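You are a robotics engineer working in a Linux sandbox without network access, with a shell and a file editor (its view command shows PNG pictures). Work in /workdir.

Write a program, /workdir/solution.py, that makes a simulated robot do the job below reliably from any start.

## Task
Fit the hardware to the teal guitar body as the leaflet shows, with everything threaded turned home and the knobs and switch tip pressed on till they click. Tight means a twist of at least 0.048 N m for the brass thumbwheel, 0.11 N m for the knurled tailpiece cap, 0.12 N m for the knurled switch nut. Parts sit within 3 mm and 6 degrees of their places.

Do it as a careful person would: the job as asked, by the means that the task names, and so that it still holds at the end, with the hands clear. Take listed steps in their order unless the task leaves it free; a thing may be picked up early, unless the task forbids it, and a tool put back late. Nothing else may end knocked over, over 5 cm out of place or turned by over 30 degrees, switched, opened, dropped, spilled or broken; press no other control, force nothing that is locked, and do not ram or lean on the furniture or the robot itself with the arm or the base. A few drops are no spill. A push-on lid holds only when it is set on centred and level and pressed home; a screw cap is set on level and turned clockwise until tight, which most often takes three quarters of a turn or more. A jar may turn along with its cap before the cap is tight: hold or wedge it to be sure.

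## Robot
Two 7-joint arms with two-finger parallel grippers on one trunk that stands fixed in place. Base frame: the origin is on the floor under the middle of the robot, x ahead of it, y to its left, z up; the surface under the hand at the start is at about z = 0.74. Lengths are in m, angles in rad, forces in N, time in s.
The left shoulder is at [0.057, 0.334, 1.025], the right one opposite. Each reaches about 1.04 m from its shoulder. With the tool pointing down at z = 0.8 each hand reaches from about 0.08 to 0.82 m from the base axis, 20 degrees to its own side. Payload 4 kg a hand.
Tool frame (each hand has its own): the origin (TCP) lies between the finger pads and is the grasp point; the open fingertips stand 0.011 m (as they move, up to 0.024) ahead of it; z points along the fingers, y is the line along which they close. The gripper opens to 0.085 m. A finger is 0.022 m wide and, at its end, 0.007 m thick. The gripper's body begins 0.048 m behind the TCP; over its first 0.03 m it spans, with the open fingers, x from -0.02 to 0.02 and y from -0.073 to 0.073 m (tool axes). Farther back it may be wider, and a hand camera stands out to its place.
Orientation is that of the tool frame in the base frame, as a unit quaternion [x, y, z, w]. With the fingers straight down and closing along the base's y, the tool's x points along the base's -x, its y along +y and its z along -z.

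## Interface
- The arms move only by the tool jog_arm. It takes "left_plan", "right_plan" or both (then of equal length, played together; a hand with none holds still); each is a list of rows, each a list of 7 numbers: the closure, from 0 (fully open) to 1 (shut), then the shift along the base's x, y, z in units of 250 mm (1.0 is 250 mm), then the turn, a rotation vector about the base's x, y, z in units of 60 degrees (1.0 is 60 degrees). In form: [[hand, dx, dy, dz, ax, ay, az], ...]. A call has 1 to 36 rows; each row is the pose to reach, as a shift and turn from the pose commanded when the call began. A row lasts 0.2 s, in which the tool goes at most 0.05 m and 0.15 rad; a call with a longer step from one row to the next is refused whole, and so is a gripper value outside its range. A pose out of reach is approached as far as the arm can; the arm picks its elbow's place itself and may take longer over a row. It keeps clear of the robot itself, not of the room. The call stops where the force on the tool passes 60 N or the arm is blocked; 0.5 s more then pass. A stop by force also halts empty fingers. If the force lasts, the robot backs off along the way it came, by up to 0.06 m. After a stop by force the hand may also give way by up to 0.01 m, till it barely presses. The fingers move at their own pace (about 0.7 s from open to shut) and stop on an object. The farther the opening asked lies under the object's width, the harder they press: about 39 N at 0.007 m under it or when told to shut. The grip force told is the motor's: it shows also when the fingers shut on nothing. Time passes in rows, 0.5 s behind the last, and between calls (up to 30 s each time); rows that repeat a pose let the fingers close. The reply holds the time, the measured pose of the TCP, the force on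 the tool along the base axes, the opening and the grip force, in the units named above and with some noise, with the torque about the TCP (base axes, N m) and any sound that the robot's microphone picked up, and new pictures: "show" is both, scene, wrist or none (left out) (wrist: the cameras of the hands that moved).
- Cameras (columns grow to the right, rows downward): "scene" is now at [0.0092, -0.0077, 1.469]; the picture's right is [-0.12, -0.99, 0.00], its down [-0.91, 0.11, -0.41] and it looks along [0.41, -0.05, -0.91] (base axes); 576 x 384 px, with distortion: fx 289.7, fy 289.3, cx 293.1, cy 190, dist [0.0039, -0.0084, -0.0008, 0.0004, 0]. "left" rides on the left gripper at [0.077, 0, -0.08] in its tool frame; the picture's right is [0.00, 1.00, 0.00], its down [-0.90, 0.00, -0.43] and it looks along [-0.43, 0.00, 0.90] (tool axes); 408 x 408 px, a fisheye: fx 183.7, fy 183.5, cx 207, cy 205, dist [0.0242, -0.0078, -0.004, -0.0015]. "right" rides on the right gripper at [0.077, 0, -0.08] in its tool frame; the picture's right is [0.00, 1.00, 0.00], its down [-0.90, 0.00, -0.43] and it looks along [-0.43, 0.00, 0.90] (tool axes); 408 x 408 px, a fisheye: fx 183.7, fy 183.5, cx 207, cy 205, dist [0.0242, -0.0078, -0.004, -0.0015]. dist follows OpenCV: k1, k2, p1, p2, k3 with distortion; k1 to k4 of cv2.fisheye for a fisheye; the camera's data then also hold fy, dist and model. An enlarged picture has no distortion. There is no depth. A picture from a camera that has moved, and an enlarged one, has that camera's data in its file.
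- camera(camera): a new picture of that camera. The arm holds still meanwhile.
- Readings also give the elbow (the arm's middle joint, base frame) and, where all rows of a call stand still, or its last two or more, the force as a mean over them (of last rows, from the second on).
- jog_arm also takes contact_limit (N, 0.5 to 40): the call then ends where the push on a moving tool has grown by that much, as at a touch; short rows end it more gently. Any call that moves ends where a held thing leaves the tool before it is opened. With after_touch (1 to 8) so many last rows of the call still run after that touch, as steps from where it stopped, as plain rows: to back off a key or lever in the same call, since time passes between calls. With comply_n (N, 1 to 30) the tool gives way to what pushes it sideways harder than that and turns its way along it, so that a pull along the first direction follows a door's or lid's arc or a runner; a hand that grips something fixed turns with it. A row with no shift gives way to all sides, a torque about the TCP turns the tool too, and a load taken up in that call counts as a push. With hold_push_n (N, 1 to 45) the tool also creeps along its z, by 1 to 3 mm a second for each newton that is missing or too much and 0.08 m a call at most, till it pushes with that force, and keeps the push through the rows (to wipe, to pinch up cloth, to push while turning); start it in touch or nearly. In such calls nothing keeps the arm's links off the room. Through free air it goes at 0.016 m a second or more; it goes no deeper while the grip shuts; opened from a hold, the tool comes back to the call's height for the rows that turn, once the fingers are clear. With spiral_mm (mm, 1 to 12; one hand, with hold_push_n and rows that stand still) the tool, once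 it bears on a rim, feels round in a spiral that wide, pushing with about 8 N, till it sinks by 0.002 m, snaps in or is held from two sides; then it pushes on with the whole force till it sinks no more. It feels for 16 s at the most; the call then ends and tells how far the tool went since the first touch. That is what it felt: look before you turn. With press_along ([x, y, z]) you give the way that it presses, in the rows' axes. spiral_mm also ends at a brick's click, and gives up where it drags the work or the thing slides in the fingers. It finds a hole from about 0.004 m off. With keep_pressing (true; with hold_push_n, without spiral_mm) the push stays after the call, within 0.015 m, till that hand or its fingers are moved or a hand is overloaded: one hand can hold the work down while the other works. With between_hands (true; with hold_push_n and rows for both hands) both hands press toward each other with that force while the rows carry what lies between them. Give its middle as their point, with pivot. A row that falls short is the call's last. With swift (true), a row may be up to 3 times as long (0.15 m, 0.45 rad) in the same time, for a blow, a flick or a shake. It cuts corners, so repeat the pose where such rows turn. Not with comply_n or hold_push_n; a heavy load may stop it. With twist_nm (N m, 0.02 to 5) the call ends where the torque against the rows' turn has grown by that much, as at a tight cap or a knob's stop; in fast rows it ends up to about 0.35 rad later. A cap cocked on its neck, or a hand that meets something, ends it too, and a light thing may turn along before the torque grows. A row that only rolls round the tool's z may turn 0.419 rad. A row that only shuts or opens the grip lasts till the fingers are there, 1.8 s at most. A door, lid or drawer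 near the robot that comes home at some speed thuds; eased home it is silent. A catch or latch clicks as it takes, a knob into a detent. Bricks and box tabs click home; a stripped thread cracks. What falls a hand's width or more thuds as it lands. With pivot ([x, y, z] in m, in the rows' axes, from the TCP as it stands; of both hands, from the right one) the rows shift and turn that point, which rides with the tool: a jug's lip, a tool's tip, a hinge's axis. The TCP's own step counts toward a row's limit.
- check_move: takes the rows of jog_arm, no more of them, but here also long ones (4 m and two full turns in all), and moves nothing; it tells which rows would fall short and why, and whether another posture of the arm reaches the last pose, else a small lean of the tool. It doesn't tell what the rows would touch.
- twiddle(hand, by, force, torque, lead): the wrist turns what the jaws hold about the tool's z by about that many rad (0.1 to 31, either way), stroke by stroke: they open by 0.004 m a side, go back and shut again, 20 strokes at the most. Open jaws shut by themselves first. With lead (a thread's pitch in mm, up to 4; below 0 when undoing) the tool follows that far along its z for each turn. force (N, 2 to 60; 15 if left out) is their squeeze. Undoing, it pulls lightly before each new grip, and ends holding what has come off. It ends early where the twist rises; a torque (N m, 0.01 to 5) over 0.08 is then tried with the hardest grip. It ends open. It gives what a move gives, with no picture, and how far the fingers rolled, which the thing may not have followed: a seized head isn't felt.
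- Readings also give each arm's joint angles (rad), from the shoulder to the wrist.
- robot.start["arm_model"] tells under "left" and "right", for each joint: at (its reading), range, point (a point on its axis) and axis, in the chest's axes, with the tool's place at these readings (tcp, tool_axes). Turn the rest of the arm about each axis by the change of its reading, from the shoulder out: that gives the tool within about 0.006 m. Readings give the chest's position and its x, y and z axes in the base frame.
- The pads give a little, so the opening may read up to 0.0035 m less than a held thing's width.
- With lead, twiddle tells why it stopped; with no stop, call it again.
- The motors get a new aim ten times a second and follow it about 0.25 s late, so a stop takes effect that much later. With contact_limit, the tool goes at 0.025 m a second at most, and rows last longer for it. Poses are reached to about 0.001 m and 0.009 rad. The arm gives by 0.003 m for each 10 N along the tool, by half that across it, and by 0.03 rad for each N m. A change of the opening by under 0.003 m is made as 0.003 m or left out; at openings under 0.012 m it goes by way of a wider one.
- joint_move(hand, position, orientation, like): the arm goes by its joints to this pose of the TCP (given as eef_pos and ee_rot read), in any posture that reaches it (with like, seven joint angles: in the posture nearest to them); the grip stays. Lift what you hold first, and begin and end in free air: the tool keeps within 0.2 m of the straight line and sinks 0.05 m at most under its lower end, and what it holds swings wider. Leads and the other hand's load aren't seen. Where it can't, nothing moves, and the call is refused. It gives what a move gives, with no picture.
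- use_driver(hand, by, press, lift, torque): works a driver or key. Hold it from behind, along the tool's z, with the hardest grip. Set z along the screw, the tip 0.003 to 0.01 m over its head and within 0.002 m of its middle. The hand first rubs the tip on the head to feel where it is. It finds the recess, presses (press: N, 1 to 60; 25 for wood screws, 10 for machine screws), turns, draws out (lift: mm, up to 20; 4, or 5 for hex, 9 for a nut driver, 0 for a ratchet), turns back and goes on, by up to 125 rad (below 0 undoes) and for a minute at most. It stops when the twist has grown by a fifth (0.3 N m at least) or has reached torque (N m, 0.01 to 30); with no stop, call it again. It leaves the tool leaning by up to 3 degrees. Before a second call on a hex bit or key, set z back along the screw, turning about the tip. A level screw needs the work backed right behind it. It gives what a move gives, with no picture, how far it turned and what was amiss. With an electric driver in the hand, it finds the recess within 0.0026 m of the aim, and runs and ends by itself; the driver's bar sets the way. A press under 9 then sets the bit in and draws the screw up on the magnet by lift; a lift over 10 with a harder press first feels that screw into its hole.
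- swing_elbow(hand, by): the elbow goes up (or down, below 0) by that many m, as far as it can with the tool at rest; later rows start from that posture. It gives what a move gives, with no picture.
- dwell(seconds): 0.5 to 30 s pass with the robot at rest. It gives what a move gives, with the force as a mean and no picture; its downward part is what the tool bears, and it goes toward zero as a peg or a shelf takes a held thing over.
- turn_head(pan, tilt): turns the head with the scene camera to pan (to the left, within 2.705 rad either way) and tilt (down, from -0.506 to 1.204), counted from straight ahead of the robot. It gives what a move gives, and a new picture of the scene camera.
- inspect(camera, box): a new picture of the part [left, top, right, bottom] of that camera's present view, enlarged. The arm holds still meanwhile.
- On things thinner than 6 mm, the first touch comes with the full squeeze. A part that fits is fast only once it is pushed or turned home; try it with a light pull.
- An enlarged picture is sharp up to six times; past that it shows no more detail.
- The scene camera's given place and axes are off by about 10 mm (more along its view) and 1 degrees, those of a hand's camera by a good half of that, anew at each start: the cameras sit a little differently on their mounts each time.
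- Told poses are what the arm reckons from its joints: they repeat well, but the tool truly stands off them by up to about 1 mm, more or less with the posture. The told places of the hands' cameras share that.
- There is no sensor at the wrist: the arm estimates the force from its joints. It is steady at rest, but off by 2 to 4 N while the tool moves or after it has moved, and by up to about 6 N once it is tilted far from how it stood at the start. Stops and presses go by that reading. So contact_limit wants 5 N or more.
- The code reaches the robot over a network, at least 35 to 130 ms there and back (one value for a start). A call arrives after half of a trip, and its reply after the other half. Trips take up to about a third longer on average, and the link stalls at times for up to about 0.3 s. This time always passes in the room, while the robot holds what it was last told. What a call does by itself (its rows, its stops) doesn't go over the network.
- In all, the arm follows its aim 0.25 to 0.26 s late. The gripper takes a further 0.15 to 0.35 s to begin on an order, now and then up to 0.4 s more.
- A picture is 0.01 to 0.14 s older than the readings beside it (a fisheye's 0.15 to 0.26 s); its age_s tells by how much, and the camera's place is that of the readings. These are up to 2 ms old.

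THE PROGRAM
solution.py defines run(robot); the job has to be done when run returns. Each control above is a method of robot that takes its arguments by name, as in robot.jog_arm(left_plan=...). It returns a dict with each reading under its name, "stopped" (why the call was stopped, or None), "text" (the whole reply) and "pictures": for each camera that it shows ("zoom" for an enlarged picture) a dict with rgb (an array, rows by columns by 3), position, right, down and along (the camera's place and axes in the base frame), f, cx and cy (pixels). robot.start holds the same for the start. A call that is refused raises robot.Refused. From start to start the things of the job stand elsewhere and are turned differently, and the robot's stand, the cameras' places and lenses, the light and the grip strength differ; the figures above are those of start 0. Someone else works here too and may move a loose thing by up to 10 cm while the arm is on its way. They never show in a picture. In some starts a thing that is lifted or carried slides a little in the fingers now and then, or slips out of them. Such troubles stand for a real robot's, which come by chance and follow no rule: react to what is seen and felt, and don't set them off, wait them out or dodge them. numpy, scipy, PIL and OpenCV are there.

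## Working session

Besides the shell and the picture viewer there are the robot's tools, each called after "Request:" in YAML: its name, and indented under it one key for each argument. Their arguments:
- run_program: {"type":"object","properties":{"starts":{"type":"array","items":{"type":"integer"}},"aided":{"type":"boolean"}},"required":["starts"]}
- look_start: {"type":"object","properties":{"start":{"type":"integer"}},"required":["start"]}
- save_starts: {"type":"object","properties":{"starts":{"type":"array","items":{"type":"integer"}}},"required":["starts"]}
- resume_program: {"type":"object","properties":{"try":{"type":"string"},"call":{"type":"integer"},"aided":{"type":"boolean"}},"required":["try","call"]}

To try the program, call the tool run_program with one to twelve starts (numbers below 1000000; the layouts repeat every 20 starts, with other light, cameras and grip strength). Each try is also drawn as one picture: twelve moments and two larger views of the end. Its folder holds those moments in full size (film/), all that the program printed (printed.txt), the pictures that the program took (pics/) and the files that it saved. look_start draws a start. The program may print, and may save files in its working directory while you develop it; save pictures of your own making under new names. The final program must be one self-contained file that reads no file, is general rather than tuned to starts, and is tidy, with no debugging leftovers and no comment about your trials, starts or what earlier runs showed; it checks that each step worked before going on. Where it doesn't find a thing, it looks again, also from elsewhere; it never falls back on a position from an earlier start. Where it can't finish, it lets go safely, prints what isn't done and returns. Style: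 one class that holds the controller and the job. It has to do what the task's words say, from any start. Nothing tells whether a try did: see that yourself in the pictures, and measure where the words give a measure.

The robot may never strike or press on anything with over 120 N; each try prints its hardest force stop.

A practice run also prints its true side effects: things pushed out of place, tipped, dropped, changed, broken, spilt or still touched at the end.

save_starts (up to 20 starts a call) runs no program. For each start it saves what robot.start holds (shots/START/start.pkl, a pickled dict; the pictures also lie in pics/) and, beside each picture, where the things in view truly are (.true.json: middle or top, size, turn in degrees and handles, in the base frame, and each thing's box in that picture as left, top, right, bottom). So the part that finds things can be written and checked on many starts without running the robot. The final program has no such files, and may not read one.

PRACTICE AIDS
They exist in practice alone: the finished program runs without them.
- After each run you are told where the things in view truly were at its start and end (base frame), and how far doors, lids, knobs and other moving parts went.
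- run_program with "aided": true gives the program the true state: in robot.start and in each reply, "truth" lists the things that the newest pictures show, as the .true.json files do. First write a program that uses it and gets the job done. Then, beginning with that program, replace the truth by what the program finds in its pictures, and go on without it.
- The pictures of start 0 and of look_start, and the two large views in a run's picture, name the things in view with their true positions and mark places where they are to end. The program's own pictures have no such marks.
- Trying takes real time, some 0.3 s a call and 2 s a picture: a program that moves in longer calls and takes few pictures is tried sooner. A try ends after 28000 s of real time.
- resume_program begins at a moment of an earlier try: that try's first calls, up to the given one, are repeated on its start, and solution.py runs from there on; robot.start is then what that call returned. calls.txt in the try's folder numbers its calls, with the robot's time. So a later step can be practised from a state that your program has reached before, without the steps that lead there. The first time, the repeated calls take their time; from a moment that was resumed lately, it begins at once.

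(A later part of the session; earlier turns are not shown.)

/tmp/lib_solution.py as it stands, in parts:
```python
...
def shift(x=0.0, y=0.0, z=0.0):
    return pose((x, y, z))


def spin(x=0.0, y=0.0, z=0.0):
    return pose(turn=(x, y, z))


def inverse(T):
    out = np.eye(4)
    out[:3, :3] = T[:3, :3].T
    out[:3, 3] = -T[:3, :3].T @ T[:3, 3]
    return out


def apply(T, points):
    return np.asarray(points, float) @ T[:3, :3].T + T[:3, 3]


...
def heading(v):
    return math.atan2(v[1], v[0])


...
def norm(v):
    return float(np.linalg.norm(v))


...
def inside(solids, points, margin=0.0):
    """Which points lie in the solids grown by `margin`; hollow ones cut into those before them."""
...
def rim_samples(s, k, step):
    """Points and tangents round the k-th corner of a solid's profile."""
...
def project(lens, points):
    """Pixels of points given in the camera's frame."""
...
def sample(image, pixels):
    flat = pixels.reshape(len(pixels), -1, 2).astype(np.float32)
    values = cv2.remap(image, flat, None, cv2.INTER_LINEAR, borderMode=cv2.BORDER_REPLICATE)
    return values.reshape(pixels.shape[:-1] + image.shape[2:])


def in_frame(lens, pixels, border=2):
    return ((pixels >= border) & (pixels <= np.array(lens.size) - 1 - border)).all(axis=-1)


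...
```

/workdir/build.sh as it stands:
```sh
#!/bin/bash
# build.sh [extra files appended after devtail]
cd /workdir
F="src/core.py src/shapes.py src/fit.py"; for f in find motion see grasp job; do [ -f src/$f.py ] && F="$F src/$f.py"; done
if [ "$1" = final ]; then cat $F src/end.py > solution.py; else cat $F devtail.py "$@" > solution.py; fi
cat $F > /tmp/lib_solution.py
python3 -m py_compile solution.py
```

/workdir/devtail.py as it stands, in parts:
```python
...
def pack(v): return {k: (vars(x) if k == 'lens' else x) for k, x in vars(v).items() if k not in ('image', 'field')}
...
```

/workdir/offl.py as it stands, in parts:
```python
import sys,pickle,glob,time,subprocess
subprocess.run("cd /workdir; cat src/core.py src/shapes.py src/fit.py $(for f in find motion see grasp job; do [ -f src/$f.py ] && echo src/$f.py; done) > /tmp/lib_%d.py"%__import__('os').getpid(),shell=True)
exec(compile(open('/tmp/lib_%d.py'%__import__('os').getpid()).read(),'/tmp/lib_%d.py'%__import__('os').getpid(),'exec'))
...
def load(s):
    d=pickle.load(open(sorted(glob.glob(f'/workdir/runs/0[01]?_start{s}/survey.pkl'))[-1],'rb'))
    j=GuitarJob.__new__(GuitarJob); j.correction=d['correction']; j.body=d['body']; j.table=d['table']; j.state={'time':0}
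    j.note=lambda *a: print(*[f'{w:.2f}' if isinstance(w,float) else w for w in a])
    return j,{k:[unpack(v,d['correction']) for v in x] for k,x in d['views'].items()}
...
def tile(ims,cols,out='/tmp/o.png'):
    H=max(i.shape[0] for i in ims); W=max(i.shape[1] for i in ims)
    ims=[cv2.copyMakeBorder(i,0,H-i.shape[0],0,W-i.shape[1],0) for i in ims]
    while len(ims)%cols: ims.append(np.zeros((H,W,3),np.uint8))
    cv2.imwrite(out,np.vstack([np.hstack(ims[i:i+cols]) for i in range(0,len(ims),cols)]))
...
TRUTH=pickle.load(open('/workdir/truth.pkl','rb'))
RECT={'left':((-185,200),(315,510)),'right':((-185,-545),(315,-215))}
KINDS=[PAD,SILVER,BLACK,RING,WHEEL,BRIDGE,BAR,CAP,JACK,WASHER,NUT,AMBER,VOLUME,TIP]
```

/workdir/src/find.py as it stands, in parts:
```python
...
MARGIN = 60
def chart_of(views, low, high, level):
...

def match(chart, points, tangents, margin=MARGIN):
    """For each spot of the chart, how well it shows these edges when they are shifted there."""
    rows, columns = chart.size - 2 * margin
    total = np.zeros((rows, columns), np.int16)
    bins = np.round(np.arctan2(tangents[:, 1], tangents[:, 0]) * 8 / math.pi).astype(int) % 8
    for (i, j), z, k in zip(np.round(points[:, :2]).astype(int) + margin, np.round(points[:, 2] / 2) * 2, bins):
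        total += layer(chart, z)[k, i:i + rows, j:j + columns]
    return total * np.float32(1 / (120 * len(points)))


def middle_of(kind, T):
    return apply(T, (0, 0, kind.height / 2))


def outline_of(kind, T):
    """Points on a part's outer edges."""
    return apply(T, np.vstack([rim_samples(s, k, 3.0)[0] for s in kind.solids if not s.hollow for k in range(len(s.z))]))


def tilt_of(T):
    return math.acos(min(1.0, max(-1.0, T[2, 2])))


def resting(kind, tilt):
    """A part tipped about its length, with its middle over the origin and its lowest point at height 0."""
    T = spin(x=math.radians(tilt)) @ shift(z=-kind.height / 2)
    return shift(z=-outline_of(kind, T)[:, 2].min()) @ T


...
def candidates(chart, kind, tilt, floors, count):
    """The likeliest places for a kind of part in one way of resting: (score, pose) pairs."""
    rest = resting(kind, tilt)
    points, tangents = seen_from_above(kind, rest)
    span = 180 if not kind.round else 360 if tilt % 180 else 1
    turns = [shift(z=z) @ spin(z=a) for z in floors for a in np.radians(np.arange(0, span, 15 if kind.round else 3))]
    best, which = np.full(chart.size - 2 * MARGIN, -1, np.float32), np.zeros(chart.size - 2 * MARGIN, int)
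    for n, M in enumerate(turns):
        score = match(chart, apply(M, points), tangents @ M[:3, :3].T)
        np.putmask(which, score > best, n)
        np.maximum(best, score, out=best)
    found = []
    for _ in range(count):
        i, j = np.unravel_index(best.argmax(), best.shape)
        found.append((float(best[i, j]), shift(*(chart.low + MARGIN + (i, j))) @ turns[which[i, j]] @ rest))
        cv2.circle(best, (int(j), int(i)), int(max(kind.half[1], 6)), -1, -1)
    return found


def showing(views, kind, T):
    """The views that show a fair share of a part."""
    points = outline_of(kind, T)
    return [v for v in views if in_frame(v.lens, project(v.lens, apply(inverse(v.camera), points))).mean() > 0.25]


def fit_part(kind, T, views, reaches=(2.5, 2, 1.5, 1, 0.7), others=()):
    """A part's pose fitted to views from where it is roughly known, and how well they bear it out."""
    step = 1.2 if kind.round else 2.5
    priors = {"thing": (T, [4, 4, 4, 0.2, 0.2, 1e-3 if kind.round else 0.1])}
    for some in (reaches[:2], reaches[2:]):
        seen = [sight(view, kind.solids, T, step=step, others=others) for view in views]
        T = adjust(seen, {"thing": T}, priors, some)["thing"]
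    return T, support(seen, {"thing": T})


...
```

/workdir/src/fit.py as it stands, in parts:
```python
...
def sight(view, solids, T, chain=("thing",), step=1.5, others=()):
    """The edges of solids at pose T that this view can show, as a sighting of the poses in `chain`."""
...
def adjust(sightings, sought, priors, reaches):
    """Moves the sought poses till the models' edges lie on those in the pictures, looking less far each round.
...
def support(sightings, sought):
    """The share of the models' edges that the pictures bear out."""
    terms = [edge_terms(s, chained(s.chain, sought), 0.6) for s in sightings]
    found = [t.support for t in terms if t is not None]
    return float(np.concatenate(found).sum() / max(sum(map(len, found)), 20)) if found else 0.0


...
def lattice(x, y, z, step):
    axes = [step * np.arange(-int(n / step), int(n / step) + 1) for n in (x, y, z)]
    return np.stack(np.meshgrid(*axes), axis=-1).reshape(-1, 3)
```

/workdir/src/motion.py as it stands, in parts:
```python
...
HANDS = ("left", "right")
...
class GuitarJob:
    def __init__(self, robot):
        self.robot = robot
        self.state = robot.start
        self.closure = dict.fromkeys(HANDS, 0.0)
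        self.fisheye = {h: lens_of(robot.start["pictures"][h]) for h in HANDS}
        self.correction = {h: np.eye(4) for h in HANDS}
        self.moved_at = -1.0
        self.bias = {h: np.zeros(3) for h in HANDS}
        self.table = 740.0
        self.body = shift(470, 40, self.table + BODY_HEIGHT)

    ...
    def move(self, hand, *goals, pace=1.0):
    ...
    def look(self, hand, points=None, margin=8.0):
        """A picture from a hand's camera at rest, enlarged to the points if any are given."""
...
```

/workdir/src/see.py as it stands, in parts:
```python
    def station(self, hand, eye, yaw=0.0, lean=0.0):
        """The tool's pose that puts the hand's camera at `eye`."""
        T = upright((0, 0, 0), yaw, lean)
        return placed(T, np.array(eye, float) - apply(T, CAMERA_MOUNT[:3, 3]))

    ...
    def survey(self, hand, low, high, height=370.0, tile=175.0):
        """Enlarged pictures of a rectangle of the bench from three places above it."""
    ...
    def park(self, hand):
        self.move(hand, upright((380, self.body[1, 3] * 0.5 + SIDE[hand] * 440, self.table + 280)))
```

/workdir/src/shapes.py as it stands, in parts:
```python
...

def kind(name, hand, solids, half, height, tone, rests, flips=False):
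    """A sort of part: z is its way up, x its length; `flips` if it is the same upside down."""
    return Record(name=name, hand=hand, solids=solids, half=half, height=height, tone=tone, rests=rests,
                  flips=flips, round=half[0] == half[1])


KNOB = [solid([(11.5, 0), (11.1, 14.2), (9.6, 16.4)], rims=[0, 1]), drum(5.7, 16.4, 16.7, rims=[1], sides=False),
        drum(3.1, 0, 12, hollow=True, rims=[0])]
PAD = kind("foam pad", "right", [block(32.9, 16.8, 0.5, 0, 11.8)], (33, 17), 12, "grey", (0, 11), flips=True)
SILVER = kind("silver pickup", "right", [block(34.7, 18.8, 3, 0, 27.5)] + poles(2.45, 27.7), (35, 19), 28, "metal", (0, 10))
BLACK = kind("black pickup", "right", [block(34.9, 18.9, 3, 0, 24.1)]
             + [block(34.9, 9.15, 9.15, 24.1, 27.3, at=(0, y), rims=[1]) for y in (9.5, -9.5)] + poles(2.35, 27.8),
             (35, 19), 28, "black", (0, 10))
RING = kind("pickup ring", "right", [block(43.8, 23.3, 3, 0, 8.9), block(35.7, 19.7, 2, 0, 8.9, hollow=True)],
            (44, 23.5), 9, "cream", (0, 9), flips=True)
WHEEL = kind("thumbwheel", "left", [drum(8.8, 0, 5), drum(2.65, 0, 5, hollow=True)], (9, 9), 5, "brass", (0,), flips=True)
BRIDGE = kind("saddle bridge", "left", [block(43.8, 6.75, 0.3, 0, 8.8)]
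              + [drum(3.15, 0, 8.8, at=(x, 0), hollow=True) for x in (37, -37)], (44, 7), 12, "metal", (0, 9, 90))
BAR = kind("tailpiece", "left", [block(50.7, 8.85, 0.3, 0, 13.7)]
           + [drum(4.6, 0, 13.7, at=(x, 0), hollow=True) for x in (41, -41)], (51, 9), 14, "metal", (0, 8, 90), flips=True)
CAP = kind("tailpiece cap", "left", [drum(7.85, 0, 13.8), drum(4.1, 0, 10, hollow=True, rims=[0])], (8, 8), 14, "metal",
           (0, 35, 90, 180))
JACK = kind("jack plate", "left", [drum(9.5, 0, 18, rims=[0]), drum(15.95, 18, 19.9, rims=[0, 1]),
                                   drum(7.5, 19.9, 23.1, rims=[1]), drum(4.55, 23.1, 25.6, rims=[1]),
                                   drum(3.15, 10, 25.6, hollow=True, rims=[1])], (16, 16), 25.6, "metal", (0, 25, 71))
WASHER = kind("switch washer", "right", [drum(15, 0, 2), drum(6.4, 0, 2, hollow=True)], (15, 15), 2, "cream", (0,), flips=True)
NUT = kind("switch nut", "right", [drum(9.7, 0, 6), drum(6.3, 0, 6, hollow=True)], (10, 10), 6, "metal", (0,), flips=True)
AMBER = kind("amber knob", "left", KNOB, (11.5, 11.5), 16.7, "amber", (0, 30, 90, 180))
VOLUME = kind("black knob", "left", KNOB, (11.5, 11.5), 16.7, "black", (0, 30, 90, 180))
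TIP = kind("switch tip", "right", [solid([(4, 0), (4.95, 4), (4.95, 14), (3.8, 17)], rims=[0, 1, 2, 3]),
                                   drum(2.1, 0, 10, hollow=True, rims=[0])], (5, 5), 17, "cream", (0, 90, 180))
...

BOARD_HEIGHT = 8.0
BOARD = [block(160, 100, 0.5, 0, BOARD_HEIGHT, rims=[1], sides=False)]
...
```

```bash
cd /workdir && python3 - <<'EOF'
p='src/find.py'; s=open(p).read()
s=s[:s.index("def fit_part(")]
s=s.replace('''def match(chart, points, tangents, margin=MARGIN):
    """For each spot of the chart, how well it shows these edges when they are shifted there."""
    rows, columns = chart.size - 2 * margin
''','''def match(chart, points, tangents, margin):
    """For each spot of the chart, how well it shows these edges when they are shifted there."""
    rows, columns = chart.size - 2 * margin
''')
old=s[s.index("    best, which = np.full"):s.index("def showing(")]
s=s.replace(old,'''    return [T @ rest for T in best_matches(chart, points, tangents, turns, count, max(kind.half[1], 6))]


''')
s=s.replace('''def middle_of(''','''def best_matches(chart, points, tangents, turns, count, apart, margin=np.array([MARGIN, MARGIN])):
    best, which = np.full(chart.size - 2 * margin, -1, np.float32), np.zeros(chart.size - 2 * margin, int)
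    for n, M in enumerate(turns):
        score = match(chart, apply(M, points), tangents @ M[:3, :3].T, margin)
        np.putmask(which, score > best, n)
        np.maximum(best, score, out=best)
    found = []
    for _ in range(count):
        i, j = np.unravel_index(best.argmax(), best.shape)
        found.append(shift(*(chart.low + margin + (i, j))) @ turns[which[i, j]])
        cv2.circle(best, (int(j), int(i)), int(apart), -1, -1)
    return found


def middle_of(''')
s=s.replace("in one way of resting: (score, pose) pairs.","in one way of resting.")
s+='''def fit_part(kind, T, views, level=False, reaches=(3, 2.2, 1.5, 1, 0.7), others=()):
    """A part's pose fitted to views from where it is roughly known, and how well they bear it out."""
    centre = shift(*middle_of(kind, T))
    link, found = inverse(centre) @ T, {"thing": centre}
    spread = np.array([4, 4, 0.05, 3e-4, 3e-4, 0.1] if level else [4, 4, 4, 0.2, 0.2, 0.1])
    stiffness = np.diag(spread ** -2.0)
    if kind.round:
        stiffness[3:, 3:] += 1e6 * np.outer(T[:3, 2], T[:3, 2])
    for some in (reaches[:2], reaches[2:]):
        seen = [sight(view, kind.solids, found["thing"] @ link, ("thing", link), 1.2 if kind.round else 2.5, others)
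                for view in views]
        found = adjust(seen, found, {"thing": (centre, stiffness)}, some)
    return found["thing"] @ link, support(seen, found)


def colour_of(kind, T, views):
    """A part's red, green and blue in the view that shows it with the least glare."""
    points = lattice(*kind.half, kind.height / 2, kind.half[1] / 7) + (0, 0, kind.height / 2)
    points = apply(T, points[inside(kind.solids, points, -0.7)][::3])
    colours = [np.full(3, 255.0)]
    for view in views:
        pixels = project(view.lens, apply(inverse(view.camera), points))
        if in_frame(view.lens, pixels).mean() > 0.2:
            colours.append(np.median(sample(view.image, pixels[in_frame(view.lens, pixels)]), axis=0))
    return min(colours, key=sum) + 1


def off_colour(kind, colour):
    """From 0 if a colour suits a kind of part, to 1 if it can't be one."""
    (low, high), value = np.array(TONES[kind.tone]).T, np.array([colour[0] / 250, *(colour[1:] / colour[0])])
    return float(min(np.maximum(np.maximum(low - value, value - high), 0).sum() / 0.15, 1))


def lying_level(kind, T, tilt, floor):
    """The pose nearest to T in which a part rests squarely on a floor."""
    way = heading(T[:3, 2]) + math.pi / 2 if 0 < tilt < 180 else heading(T[:3, 0])
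    return shift(*middle_of(kind, T)[:2], floor) @ spin(z=way) @ resting(kind, tilt)


def settle(kind, T, views, floors, others=()):
    """Fits a part from each way in which it may be resting near T: the best pose and its support."""
    tilt = min(kind.rests, key=lambda rest: abs(rest - math.degrees(tilt_of(T))))
    tries = [(T, False)] + [(lying_level(kind, T, tilt, floor), True) for floor in floors if tilt != TIPPED]
    if not kind.round:
        middle = shift(*middle_of(kind, T)[:2], floors[0] + kind.height / 2 + 5)
        flat = inverse(middle) @ lying_level(kind, T, tilt, floors[0] + 5)
        tries += [(middle @ spin(0.15 * math.cos(a), 0.15 * math.sin(a)) @ flat, False) for a in np.arange(8) * math.pi / 4]
    fits = [(*fit_part(kind, start, views, level, others=others), level) for start, level in tries]
    return max(fits, key=lambda fit: fit[1] + 0.04 * fit[2])[:2]


def overlap(a, b):
    """Whether two parts cover some of the same bench."""
    hulls = [cv2.convexHull(np.float32(outline_of(p.kind, p.pose)[:, :2])) for p in (a, b)]
    return cv2.intersectConvexConvex(*hulls)[0] > 0.2 * min(map(cv2.contourArea, hulls))


def find_parts(chart, views, wanted, floors, known=(), barred=lambda p: False):
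    """Picks out the wanted kinds of part in a chart, clear of the known ones."""
    pool = []
    for kind in {kind.name: kind for kind in wanted}.values():
        levels = floors + [floors[0] + STAND_HEIGHT + BOARD_HEIGHT] * (kind.height < 7) + [floors[0] + 4] * (not kind.round)
        for tilt in kind.rests:
            for T in candidates(chart, kind, tilt, levels, 10 if kind.round else 5):
                part, near = Record(kind=kind, pose=T), showing(views, kind, T)
                if near and not barred(middle_of(kind, T)) and off_colour(kind, colour_of(kind, T, near)) < 1:
                    part.pose, part.support = fit_part(kind, T, near)
                    part.doubt = 0.4 * off_colour(kind, colour_of(kind, part.pose, near)) + 0.05 * (tilt > 0) - kind.bonus
                    part.levels, part.settled = levels, False
                    pool.append(part)
    found, wanted = [], [kind.name for kind in wanted]
    while pool:
        part = max(pool, key=lambda p: p.support - p.doubt + 0.15 * (not p.settled))
        if not part.settled:
            part.pose, part.support = settle(part.kind, part.pose, showing(views, part.kind, part.pose), part.levels)
            part.settled = True
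            continue
        if part.support - part.doubt < 0.38:
            break
        pool = [p for p in pool if p is not part]
        if not any(overlap(part, other) for other in known):
            found.append(part)
            wanted.remove(part.kind.name)
            pool = [p for p in pool if p.kind.name in wanted and not overlap(p, part)]
    return found


def find_board(chart, views, table):
    points, tangents = rim_samples(BOARD[0], 1, 6.0)
    turns = [shift(z=table) @ spin(z=a) for a in np.radians(np.arange(-7, 7.1, 0.7))]
    T = best_matches(chart, points, tangents, turns, 1, 1, np.array([176, 124]))[0]
    seen = [sight(view, BOARD, T, step=4.0) for view in views]
    found = adjust(seen, {"thing": T}, {"thing": (T, [4, 4, 0.01, 1e-5, 1e-5, 0.02])}, (2, 1.5, 1, 0.7))
    return found["thing"], support(seen, found)
'''
open(p,'w').write(s)
p='src/shapes.py'; s=open(p).read()
s=s.replace("rests, flips=False):","rests, flips=False, bonus=0.0):").replace("flips=flips, round","flips=flips, bonus=bonus, round")
s=s.replace("(0, 11), flips","(0,), flips").replace('"metal", (0, 10))','"metal", (0,), bonus=0.15)').replace('"black", (0, 10))','"black", (0,), bonus=0.1)').replace("(0, 9), flips=True","(0,), flips=True, bonus=0.15")
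s=s.replace("(0, 9, 90)","(0, 90)").replace("(0, 8, 90)","(0, 90)").replace("(0, 35, 90, 180)","(0, TIPPED, 90, 180)").replace("(0, 25, 71))","(0, 71), bonus=0.25)").replace("(0, 30, 90, 180))","(0, TIPPED, 90, 180), bonus=0.15)")
s=s.replace("KNOB = [",'''TIPPED = 30
TONES = {"grey": ((0.28, 0.6), (0.85, 1.12), (0.75, 1.15)), "metal": ((0.25, 2), (0.78, 1.15), (0.55, 1.2)),
         "black": ((0, 0.27), (0.75, 1.2), (0.55, 1.3)), "cream": ((0.4, 2), (0.78, 1.08), (0.45, 0.9)),
         "brass": ((0.35, 2), (0.7, 1.05), (0.2, 0.7)), "amber": ((0.35, 2), (0.4, 0.7), (0, 0.35))}
KNOB = [''')
s=s.replace("BOARD_HEIGHT = 8.0","BOARD_HEIGHT, STAND_HEIGHT = 8.0, 7.0")
open(p,'w').write(s)
EOF
cat > /tmp/t.py <<'EOF'
exec(open('/workdir/offl.py').read())
ALL=[PAD,PAD,SILVER,BLACK,RING,RING,WHEEL,WHEEL,BRIDGE,BAR,CAP,CAP,JACK,WASHER,NUT,AMBER,AMBER,VOLUME,VOLUME,TIP]
names={'foam pad':'pad','silver pickup':'silver','black pickup':'black bridge','pickup ring':'ring','thumbwheel':'wheel','saddle bridge':'saddle','tailpiece':'bar','tailpiece cap':'cap','jack plate':'jack','switch washer':'washer','black knob':'volume'}
for s in map(int,sys.argv[1:]):
  j,V=load(s); c=j.body[:2,3]; t=time.time(); res={}; msg=[]
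  for h in HANDS:
    lo,hi=c+RECT[h][0]-(30,0),c+RECT[h][1]
    ch=chart_of(V[h],lo,hi,j.table+14); want=[k for k in ALL if k.hand==h]
    B,bs=find_board(ch,V[h],j.table)
    F=find_parts(ch,V[h],want,[j.table,j.table+8])
    res[h]=(B,[(p.kind.name,p.pose,p.support,p.doubt,colour_of(p.kind,p.pose,showing(V[h],p.kind,p.pose))) for p in F])
    if len(F)<len(want): msg.append(f'{h} only {len(F)}')
    if bs<0.6: msg.append(f'board {bs:.2f}')
    for k in KINDS:
        if k.hand!=h: continue
        for o in [o for o in TRUTH[s] if names.get(k.name,'#') in o['name']]:
            near=[p for p in F if p.kind is k and norm(middle_of(k,p.pose)[:2]-1000*np.array(o['centre'][:2]))<7]
            if not near: msg.append(f'MISS {k.name}'); continue
            e=middle_of(k,near[0].pose)-1000*np.array(o['centre']); tl=math.degrees(tilt_of(near[0].pose))
            if norm(e)>2.8 or abs(tl-o['tilt'])>3: msg.append(f'off {k.name} {e.round(1)} tilt {tl:.0f}/{o["tilt"]} su {near[0].support:.2f}')
    msg+=[f'({p.kind.name} {math.degrees(tilt_of(p.pose)):.0f} {p.support:.2f})' for p in F if p.kind in (AMBER,VOLUME,NUT,TIP) and (tilt_of(p.pose)>0.05 or p.support<0.55)]
  pickle.dump(res,open(f'/workdir/found/{s}.pkl','wb'))
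  print(s,'%.0fs'%(time.time()-t),'; '.join(msg),flush=True)
EOF
mkdir -p found; cp /tmp/t.py t_find.py
export OMP_NUM_THREADS=1 OPENBLAS_NUM_THREADS=1; (python3 t_find.py 0 1 2 3 4 5 6 7 8 9 & python3 t_find.py 10 11 12 13 14 15 16 17 18 19; wait) 2>&1 | sort -n
```

```text
0 30s board 0.53; off saddle bridge [-0.1  0.9 -1.7] tilt 3/0 su 0.81; off black knob [-0.8  1.7 -1.5] tilt 23/26 su 0.76; (black knob 23 0.76)
1 33s board 0.57; off tailpiece [ 1.7 -0.  -1.8] tilt 3/0 su 0.75; (amber knob 19 0.67); (amber knob 169 0.58); board 0.51
2 31s board 0.58; off tailpiece cap [ 0.3 -0.  -0.9] tilt 0/90 su 0.58; (amber knob 30 0.68); board 0.51; (switch tip 90 0.52)
3 24s board 0.54; off thumbwheel [ 1.1  1.1 -1. ] tilt 8/0 su 0.82; off thumbwheel [ 1.   0.9 -1.3] tilt 6/0 su 0.83; off saddle bridge [ 1.7  0.8 -2.2] tilt 7/0 su 0.82; off tailpiece [ 2.   0.4 -2.3] tilt 3/0 su 0.77; off tailpiece cap [-0.1 -0.3 -2. ] tilt 13/0 su 0.76; off tailpiece cap [ 0.7  1.  -1.6] tilt 6/0 su 0.78; off jack plate [ 2.1  0.9 -2.1] tilt 6/0 su 0.54; (black knob 28 0.69); (amber knob 168 0.60); board 0.48
4 38s off tailpiece [ 1.7 -1.4 -1.3] tilt 4/0 su 0.78; off tailpiece cap [ 1.8 -0.9 -0.9] tilt 0/90 su 0.63; off tailpiece cap [ 0.4 -0.7  0.2] tilt 8/0 su 0.73; board 0.53; (switch tip 0 0.53)
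5 24s board 0.49; off thumbwheel [ 0.3 -0.8 -0.9] tilt 5/0 su 0.87; off saddle bridge [ 0.1 -0.2 -3.1] tilt 8/11 su 0.64; (amber knob 27 0.67); (amber knob 167 0.65); board 0.47; (switch tip 0 0.54)
6 28s board 0.53; off thumbwheel [ 0.5  0.2 -1.4] tilt 5/0 su 0.85; off thumbwheel [ 0.6  0.1 -1.1] tilt 4/0 su 0.85; off tailpiece [ 1.9  0.4 -1.6] tilt 9/0 su 0.73; off tailpiece cap [ 1.2 -0.2 -1.4] tilt 4/0 su 0.82; board 0.52
7 27s board 0.51; off thumbwheel [ 1.1 -0.2 -0.5] tilt 4/0 su 0.84; off thumbwheel [ 1.1 -0.2 -0.7] tilt 3/0 su 0.89; off jack plate [2.  5.1 1.2] tilt 71/71 su 0.47; board 0.56
8 31s off thumbwheel [ 0.8 -1.2 -0.9] tilt 7/0 su 0.78; off thumbwheel [ 0.6 -1.5 -1. ] tilt 4/0 su 0.83; off tailpiece cap [ 0.7 -1.2 -2. ] tilt 4/0 su 0.68; off jack plate [ 0.5 -1.8 -2.7] tilt 9/0 su 0.51; (black knob 26 0.66); (amber knob 167 0.58); board 0.46
9 29s left only 10; board 0.51; off thumbwheel [-0.5  0.6 -0.7] tilt 4/0 su 0.83; MISS thumbwheel; off saddle bridge [-0.6  0.7 -1.4] tilt 5/0 su 0.89; off tailpiece cap [ 0.1  0.4 -1.7] tilt 5/0 su 0.83; MISS tailpiece cap; (amber knob 167 0.64); (amber knob 168 0.62); board 0.54
10 24s board 0.49; (amber knob 168 0.54); board 0.46
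11 25s board 0.49; off thumbwheel [-0.5 -0.  -0.6] tilt 4/0 su 0.83; (amber knob 27 0.77); (amber knob 168 0.58); board 0.54; (switch tip 79 0.48)
12 23s board 0.49; off saddle bridge [ 0.4 -1.4 -2.7] tilt 3/0 su 0.88; off tailpiece [ 0.9 -1.4 -2.8] tilt 1/0 su 0.78; off tailpiece cap [ 0.8 -1.8 -2. ] tilt 5/0 su 0.82; off tailpiece cap [-0.5 -1.5 -1.8] tilt 6/0 su 0.80; (amber knob 169 0.64); board 0.55
13 27s board 0.41; off thumbwheel [-0.8  0.1 -0.2] tilt 4/0 su 0.83; off thumbwheel [-0.8  0.1 -0.2] tilt 4/0 su 0.89; off saddle bridge [-1.1  0.3 -1.6] tilt 4/0 su 0.79; off jack plate [-0.2  1.6  0.8] tilt 6/0 su 0.52; (amber knob 168 0.60); board 0.49; (switch tip 7 0.50)
14 25s board 0.54; off thumbwheel [-0.3 -0.3 -0.6] tilt 7/0 su 0.85; off thumbwheel [-0.2 -0.6 -0.8] tilt 5/0 su 0.83; (amber knob 30 0.67); board 0.48
15 32s board 0.47; off thumbwheel [-0.7  0.2 -0.8] tilt 9/0 su 0.80; off thumbwheel [-0.6  0.1 -0.6] tilt 10/0 su 0.81; off black knob [-0.3  0.1 -1.5] tilt 30/34 su 0.73; (black knob 30 0.73); (black knob 90 0.69); (amber knob 20 0.62); (amber knob 169 0.60); board 0.52; (switch tip 0 0.55)
16 26s board 0.53; off thumbwheel [ 0.6 -0.5 -0.9] tilt 4/0 su 0.85; off thumbwheel [ 0.5 -0.6 -0.9] tilt 4/0 su 0.88; off saddle bridge [ 0.6 -0.9 -2.1] tilt 3/0 su 0.86; off tailpiece [ 1.1 -0.4 -2. ] tilt 4/0 su 0.77; off tailpiece cap [ 1.8 -0.1  0.6] tilt 93/90 su 0.61; off jack plate [ 0.3 -1.  -2.1] tilt 8/0 su 0.55; (amber knob 168 0.61); board 0.52
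17 29s board 0.50; off thumbwheel [ 0.   0.5 -0.8] tilt 6/0 su 0.82; off tailpiece cap [-0.3  0.9 -1. ] tilt 6/0 su 0.67; off tailpiece cap [-0.9  0.5 -1.3] tilt 8/0 su 0.76; off jack plate [ 0.1  0.  -1.9] tilt 6/0 su 0.52; (amber knob 19 0.60); board 0.54
18 28s (amber knob 168 0.59); board 0.53; (switch tip 5 0.57)
19 30s board 0.57; off tailpiece [ 0.7 -1.3 -1.7] tilt 6/0 su 0.78; (amber knob 168 0.61); board 0.51; off silver pickup [ 1.2 -0.8 -1.8] tilt 4/0 su 0.62
```

```bash
cd /workdir && python3 - <<'EOF'
p='src/find.py'; s=open(p).read()
s=s.replace("[4, 4, 0.05, 3e-4, 3e-4, 0.1] if level","[4, 4, 1, 3e-4, 3e-4, 0.1] if level")
s=s.replace("0.05 * (tilt > 0) - kind.bonus","0.04 * (tilt > 0) + 0.12 * (tilt == 180) - kind.bonus")
s=s.replace("[4, 4, 0.01, 1e-5, 1e-5, 0.02]","[4, 4, 2, 1e-5, 1e-5, 0.02]")
open(p,'w').write(s)
EOF
export OMP_NUM_THREADS=1 OPENBLAS_NUM_THREADS=1; (python3 t_find.py 0 1 2 3 4 5 6 7 8 9 & python3 t_find.py 10 11 12 13 14 15 16 17 18 19; wait) 2>&1 | sort -n
cat > t_col.py <<'EOF'
exec(open('/workdir/offl.py').read())
R=[pickle.load(open(f'/workdir/found/{s}.pkl','rb')) for s in range(20)]
for k in KINDS:
    g=np.array([(p[2],*p[4]) for r in R for p in r[k.hand][1] if p[0]==k.name]); q=[0,5,50,95,100]
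    print('%-15s'%k.name,'su',np.percentile(g[:,0],q[:3]),'R',np.percentile(g[:,1]/250,q),'G/R',np.percentile(g[:,2]/g[:,1],q),'B/R',np.percentile(g[:,3]/g[:,1],q))
print([round(r['left'][0][2,3],1) for r in R])
EOF
python3 t_col.py
```

```text
0 39s (black knob 24 0.76)
1 34s off tailpiece [ 1.7 -0.  -1.8] tilt 3/0 su 0.75; (amber knob 19 0.67); (amber knob 169 0.58)
2 34s off tailpiece cap [ 0.2 -0.1 -1.3] tilt 0/90 su 0.58; (amber knob 30 0.68); (switch tip 90 0.52)
3 34s off tailpiece [ 2.   0.4 -2.3] tilt 3/0 su 0.77; off tailpiece cap [-0.1 -0.3 -2. ] tilt 13/0 su 0.76; off jack plate [ 2.1  0.9 -2.1] tilt 6/0 su 0.54; (black knob 28 0.69); (amber knob 168 0.60)
4 31s off tailpiece [ 1.7 -1.4 -1.3] tilt 4/0 su 0.78; off tailpiece cap [ 1.8 -1.  -1.1] tilt 0/90 su 0.63; off tailpiece cap [ 0.4 -0.7  0.2] tilt 8/0 su 0.73; (switch tip 0 0.53)
5 27s off saddle bridge [ 0.1 -0.2 -3.1] tilt 8/11 su 0.64; (amber knob 27 0.67)
6 30s off tailpiece [ 1.9  0.4 -1.6] tilt 9/0 su 0.73
7 26s off jack plate [2.  5.1 1.3] tilt 71/71 su 0.47
8 28s off tailpiece cap [ 0.7 -1.2 -2. ] tilt 4/0 su 0.68; off jack plate [ 0.5 -1.8 -2.7] tilt 9/0 su 0.51; (black knob 26 0.66); (amber knob 167 0.58)
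9 26s left only 10; MISS thumbwheel; off saddle bridge [-0.6  0.7 -1.4] tilt 5/0 su 0.89; MISS tailpiece cap; (amber knob 167 0.64)
10 28s (amber knob 168 0.54)
11 29s (amber knob 27 0.77); (switch tip 79 0.48)
12 23s off saddle bridge [ 0.5 -1.4 -2.8] tilt 0/0 su 0.86; off tailpiece [ 0.9 -1.5 -3.1] tilt 0/0 su 0.77
13 31s off jack plate [-0.2  1.6  0.8] tilt 6/0 su 0.52; (amber knob 168 0.60); (switch tip 7 0.50)
14 33s (amber knob 30 0.67)
15 28s off black knob [-0.3  0.1 -1.5] tilt 30/34 su 0.73; (black knob 30 0.73); (black knob 90 0.70); (amber knob 20 0.62); (amber knob 169 0.60)
16 31s off tailpiece cap [ 1.8 -0.1  0.6] tilt 93/90 su 0.61; off jack plate [ 0.3 -1.  -2.1] tilt 8/0 su 0.55; (amber knob 168 0.61)
17 35s off tailpiece cap [-0.3  0.9 -1. ] tilt 6/0 su 0.67; off tailpiece cap [-0.9  0.5 -1.3] tilt 8/0 su 0.76; off jack plate [ 0.1  0.  -1.9] tilt 6/0 su 0.52; (amber knob 19 0.60)
18 27s (amber knob 168 0.59); board 0.58; (switch tip 5 0.57)
19 27s off tailpiece [ 0.7 -1.3 -1.7] tilt 6/0 su 0.78; (amber knob 168 0.61)
foam pad        su [0.64 0.75 0.84] R [0.33 0.35 0.38 0.44 0.44] G/R [0.92 0.94 0.99 1.03 1.05] B/R [0.84 0.86 0.94 1.02 1.03]
silver pickup   su [0.55 0.56 0.68] R [0.59 0.6  0.67 0.78 0.89] G/R [0.88 0.91 0.96 1.01 1.01] B/R [0.75 0.78 0.87 0.95 0.98]
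black pickup    su [0.71 0.74 0.8 ] R [0.1  0.14 0.17 0.2  0.2 ] G/R [0.89 0.91 0.97 1.02 1.02] B/R [0.8  0.81 0.89 0.99 1.02]
pickup ring     su [0.72 0.74 0.78] R [0.5  0.57 0.66 0.74 0.77] G/R [0.87 0.88 0.92 0.98 0.99] B/R [0.64 0.66 0.72 0.79 0.82]
thumbwheel      su [0.74 0.75 0.82] R [0.57 0.59 0.68 0.88 0.89] G/R [0.72 0.77 0.82 1.   1.  ] B/R [0.28 0.33 0.37 0.58 0.79]
saddle bridge   su [0.64 0.72 0.8 ] R [0.35 0.42 0.48 0.54 0.57] G/R [0.85 0.85 0.91 0.95 0.97] B/R [0.66 0.67 0.75 0.83 0.88]
tailpiece       su [0.69 0.72 0.77] R [0.35 0.37 0.46 0.51 0.54] G/R [0.86 0.87 0.94 0.97 0.98] B/R [0.64 0.7  0.81 0.87 0.9 ]
tailpiece cap   su [0.56 0.61 0.74] R [0.25 0.36 0.59 0.81 0.84] G/R [0.83 0.9  0.97 1.01 1.04] B/R [0.62 0.73 0.86 1.   1.01]
jack plate      su [0.47 0.49 0.55] R [0.32 0.34 0.45 0.79 0.81] G/R [0.89 0.89 0.96 0.99 1.  ] B/R [0.73 0.74 0.85 0.88 0.97]
switch washer   su [0.83 0.84 0.84] R [0.63 0.69 0.73 0.78 0.79] G/R [0.87 0.88 0.94 0.99 1.05] B/R [0.67 0.68 0.75 0.82 0.92]
switch nut      su [0.7  0.71 0.8 ] R [0.39 0.4  0.42 0.47 0.47] G/R [0.77 0.77 0.84 0.9  0.92] B/R [0.43 0.45 0.62 0.71 0.71]
amber knob      su [0.54 0.57 0.62] R [0.41 0.43 0.56 0.65 0.71] G/R [0.56 0.58 0.65 0.77 0.79] B/R [0.09 0.1  0.16 0.25 0.29]
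black knob      su [0.66 0.67 0.72] R [0.12 0.12 0.19 0.25 0.28] G/R [0.84 0.86 0.95 0.98 1.  ] B/R [0.63 0.69 0.82 0.91 0.96]
switch tip      su [0.48 0.5  0.6 ] R [0.37 0.38 0.45 0.6  0.71] G/R [0.8  0.81 0.87 0.92 0.92] B/R [0.51 0.53 0.62 0.69 0.71]
[np.float64(737.5), np.float64(738.2), np.float64(738.1), np.float64(737.3), np.float64(738.4), np.float64(737.6), np.float64(737.7), np.float64(737.8), np.float64(737.6), np.float64(737.5), np.float64(738.1), np.float64(737.7), np.float64(737.3), np.float64(738.1), np.float64(737.9), np.float64(737.6), np.float64(737.6), np.float64(738.1), np.float64(737.9), np.float64(737.8)]
```

```bash
cd /workdir && cat > t_crop.py <<'EOF'
exec(open('/workdir/offl.py').read())
K={k.name:k for k in KINDS}
def crop(v,k,T,half=22,size=150,over=True):
    c=middle_of(k,T); seen=apply(inverse(v.camera),c); u=project(v.lens,seen); r=half*v.lens.fx/seen[2]
    s=size/(2*r); A=np.array([[s,0,size/2-s*u[0]],[0,s,size/2-s*u[1]]])
    im=cv2.warpAffine(v.rgb[:,:,::-1],A,(size,size),flags=cv2.INTER_CUBIC)
    if over:
        sg=sight(v,k.solids,T,step=1.5)
        for p in project(v.lens,apply(inverse(v.camera)@T,sg.points))*s+A[:,2]: cv2.circle(im,(int(p[0]*8),int(p[1]*8)),4,(255,0,255),-1,cv2.LINE_AA,3)
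    return im
if __name__=='__main__':
  ims=[]
  for a in sys.argv[1:]:
    s,name,i=a.split(':'); j,V=load(int(s)); R=pickle.load(open(f'found/{s}.pkl','rb'))
    k=[k for k in KINDS if name in k.name][0]
    ps=sorted([p for p in R[k.hand][1] if p[0]==k.name],key=lambda p:p[2]); T=ps[int(i)][1]
    vs=sorted(showing(V[k.hand],k,T),key=lambda v:np.abs(project(v.lens,apply(inverse(v.camera),middle_of(k,T)))-204).max())[:3]; vs=(vs*3)[:3]
    ims+=[crop(v,k,T,k.half[0]+9,over=o) for v in vs for o in (0,1)]
  tile(ims,12)
EOF
python3 t_crop.py 1:amber:0 3:amber:0 8:amber:0 1:amber:1 2:cap:0 4:cap:0 11:tip:0 2:tip:0 7:jack:0 3:jack:0 16:cap:0 7:cap:0
```

```text
(no output)
```

View /tmp/o.png

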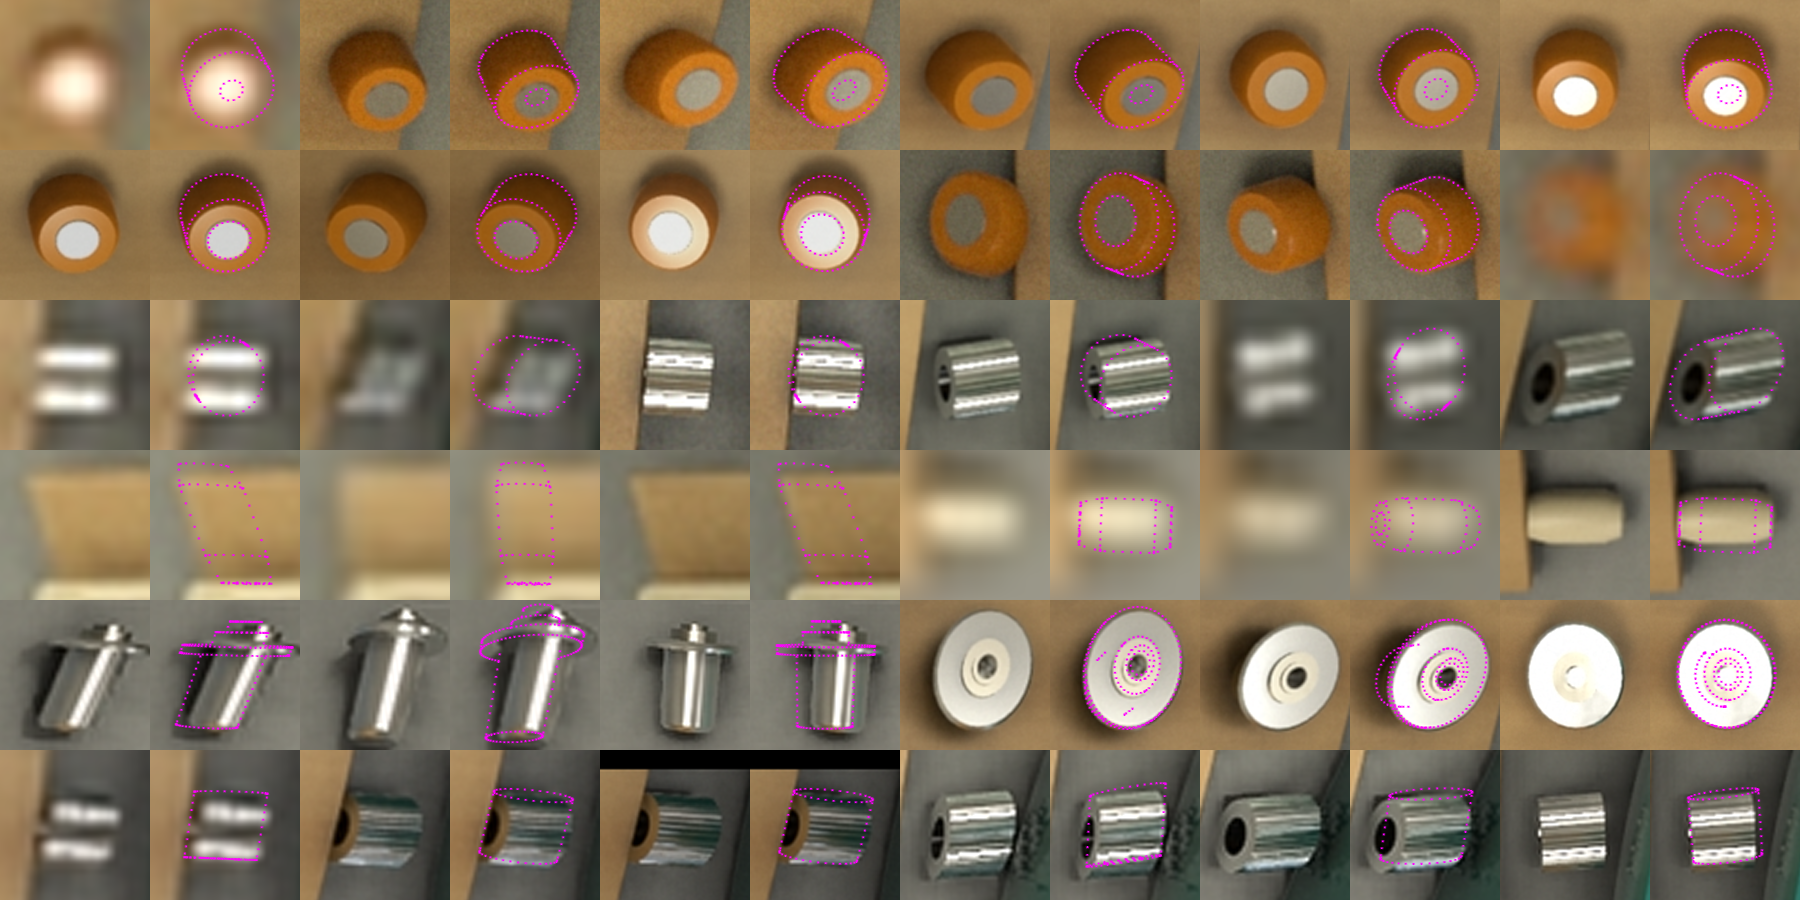

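```bash
cd /workdir && cat > seed.py <<'EOF'
# seed.py starts... -> /tmp/seed.py with calibration + found parts for dev experiments
import sys,pickle,glob,base64,zlib,numpy as np
out={}
for s in map(int,sys.argv[1:]):
    d=pickle.load(open(sorted(glob.glob(f'/workdir/runs/0[01]?_start{s}/survey.pkl'))[-1],'rb'))
    st=pickle.load(open(f'/workdir/shots/{s}/start.pkl','rb'))
    R=pickle.load(open(f'/workdir/found/{s}.pkl','rb'))
    out[s]=dict(key=list(st['left_eef_pos'])+list(st['right_eef_pos']),correction={h:v.tolist() for h,v in d['correction'].items()},body=d['body'].tolist(),table=float(d['table']),
        boards=[R[h][0].tolist() for h in R],parts=[(p[0],p[1].round(5).tolist()) for h in R for p in R[h][1]])
open('/tmp/seed.py','w').write('SEED='+repr(out)+'''
ALLK={k.name:k for k in (PAD,SILVER,BLACK,RING,WHEEL,BRIDGE,BAR,CAP,JACK,WASHER,NUT,AMBER,VOLUME,TIP)}
def seeded(robot,s=None):
    j=GuitarJob(robot); key=np.r_[robot.start['left_eef_pos'],robot.start['right_eef_pos']]
    if s is None: s=min(SEED,key=lambda s:norm(key-SEED[s]['key']))
    d=SEED[s]; j.s=s; j.correction={h:np.array(v) for h,v in d['correction'].items()}; j.body=np.array(d['body']); j.table=d['table']
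    j.boards=[np.array(b) for b in d['boards']]
    def clean(T):
        T=np.array(T); u,_,vt=np.linalg.svd(T[:3,:3]); T[:3,:3]=u@vt; return T
    j.parts=[Record(kind=ALLK[n],pose=clean(T)) for n,T in d['parts']]
    return j
''')
EOF
cat > exp3.py <<'EOF'
def run(robot):
    j=seeded(robot); j.park('right'); j.park('left'); out=[]
    want={7:[JACK,CAP,AMBER,VOLUME,TIP,NUT],2:[TIP,JACK,CAP],15:[VOLUME,AMBER],8:[BAR,JACK]}[j.s]
    for hand in HANDS:
        for n,p in enumerate(j.parts):
            if p.kind.hand!=hand or not any(p.kind is k for k in want): continue
            c=middle_of(p.kind,p.pose)
            for eye,yaw in (((0,0,150),0),((70,0,150),0),((20,80,150),0),((20,-80,150),0),((-70,0,160),0)):
                j.move(hand,j.station(hand,c+eye,yaw,-0.3 if eye[0]<0 else 0))
                v=j.look(hand,outline_of(p.kind,p.pose),6); v.tag=(n,p.kind.name,p.pose); out.append(pack(v))
            j.move(hand,j.station(hand,c+(0,0,260)))
        j.park(hand)
    pickle.dump(out,open('views.pkl','wb'))
EOF
python3 seed.py 2 7 8 15 && ./build.sh /tmp/seed.py exp3.py && (for i in 1 2 3 4 5 6; do sleep 15; ps aux --sort=-%cpu | head -6 | cut -c1-160; done > /tmp/ps.txt 2>&1 &)
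```

```text
(no output)
```

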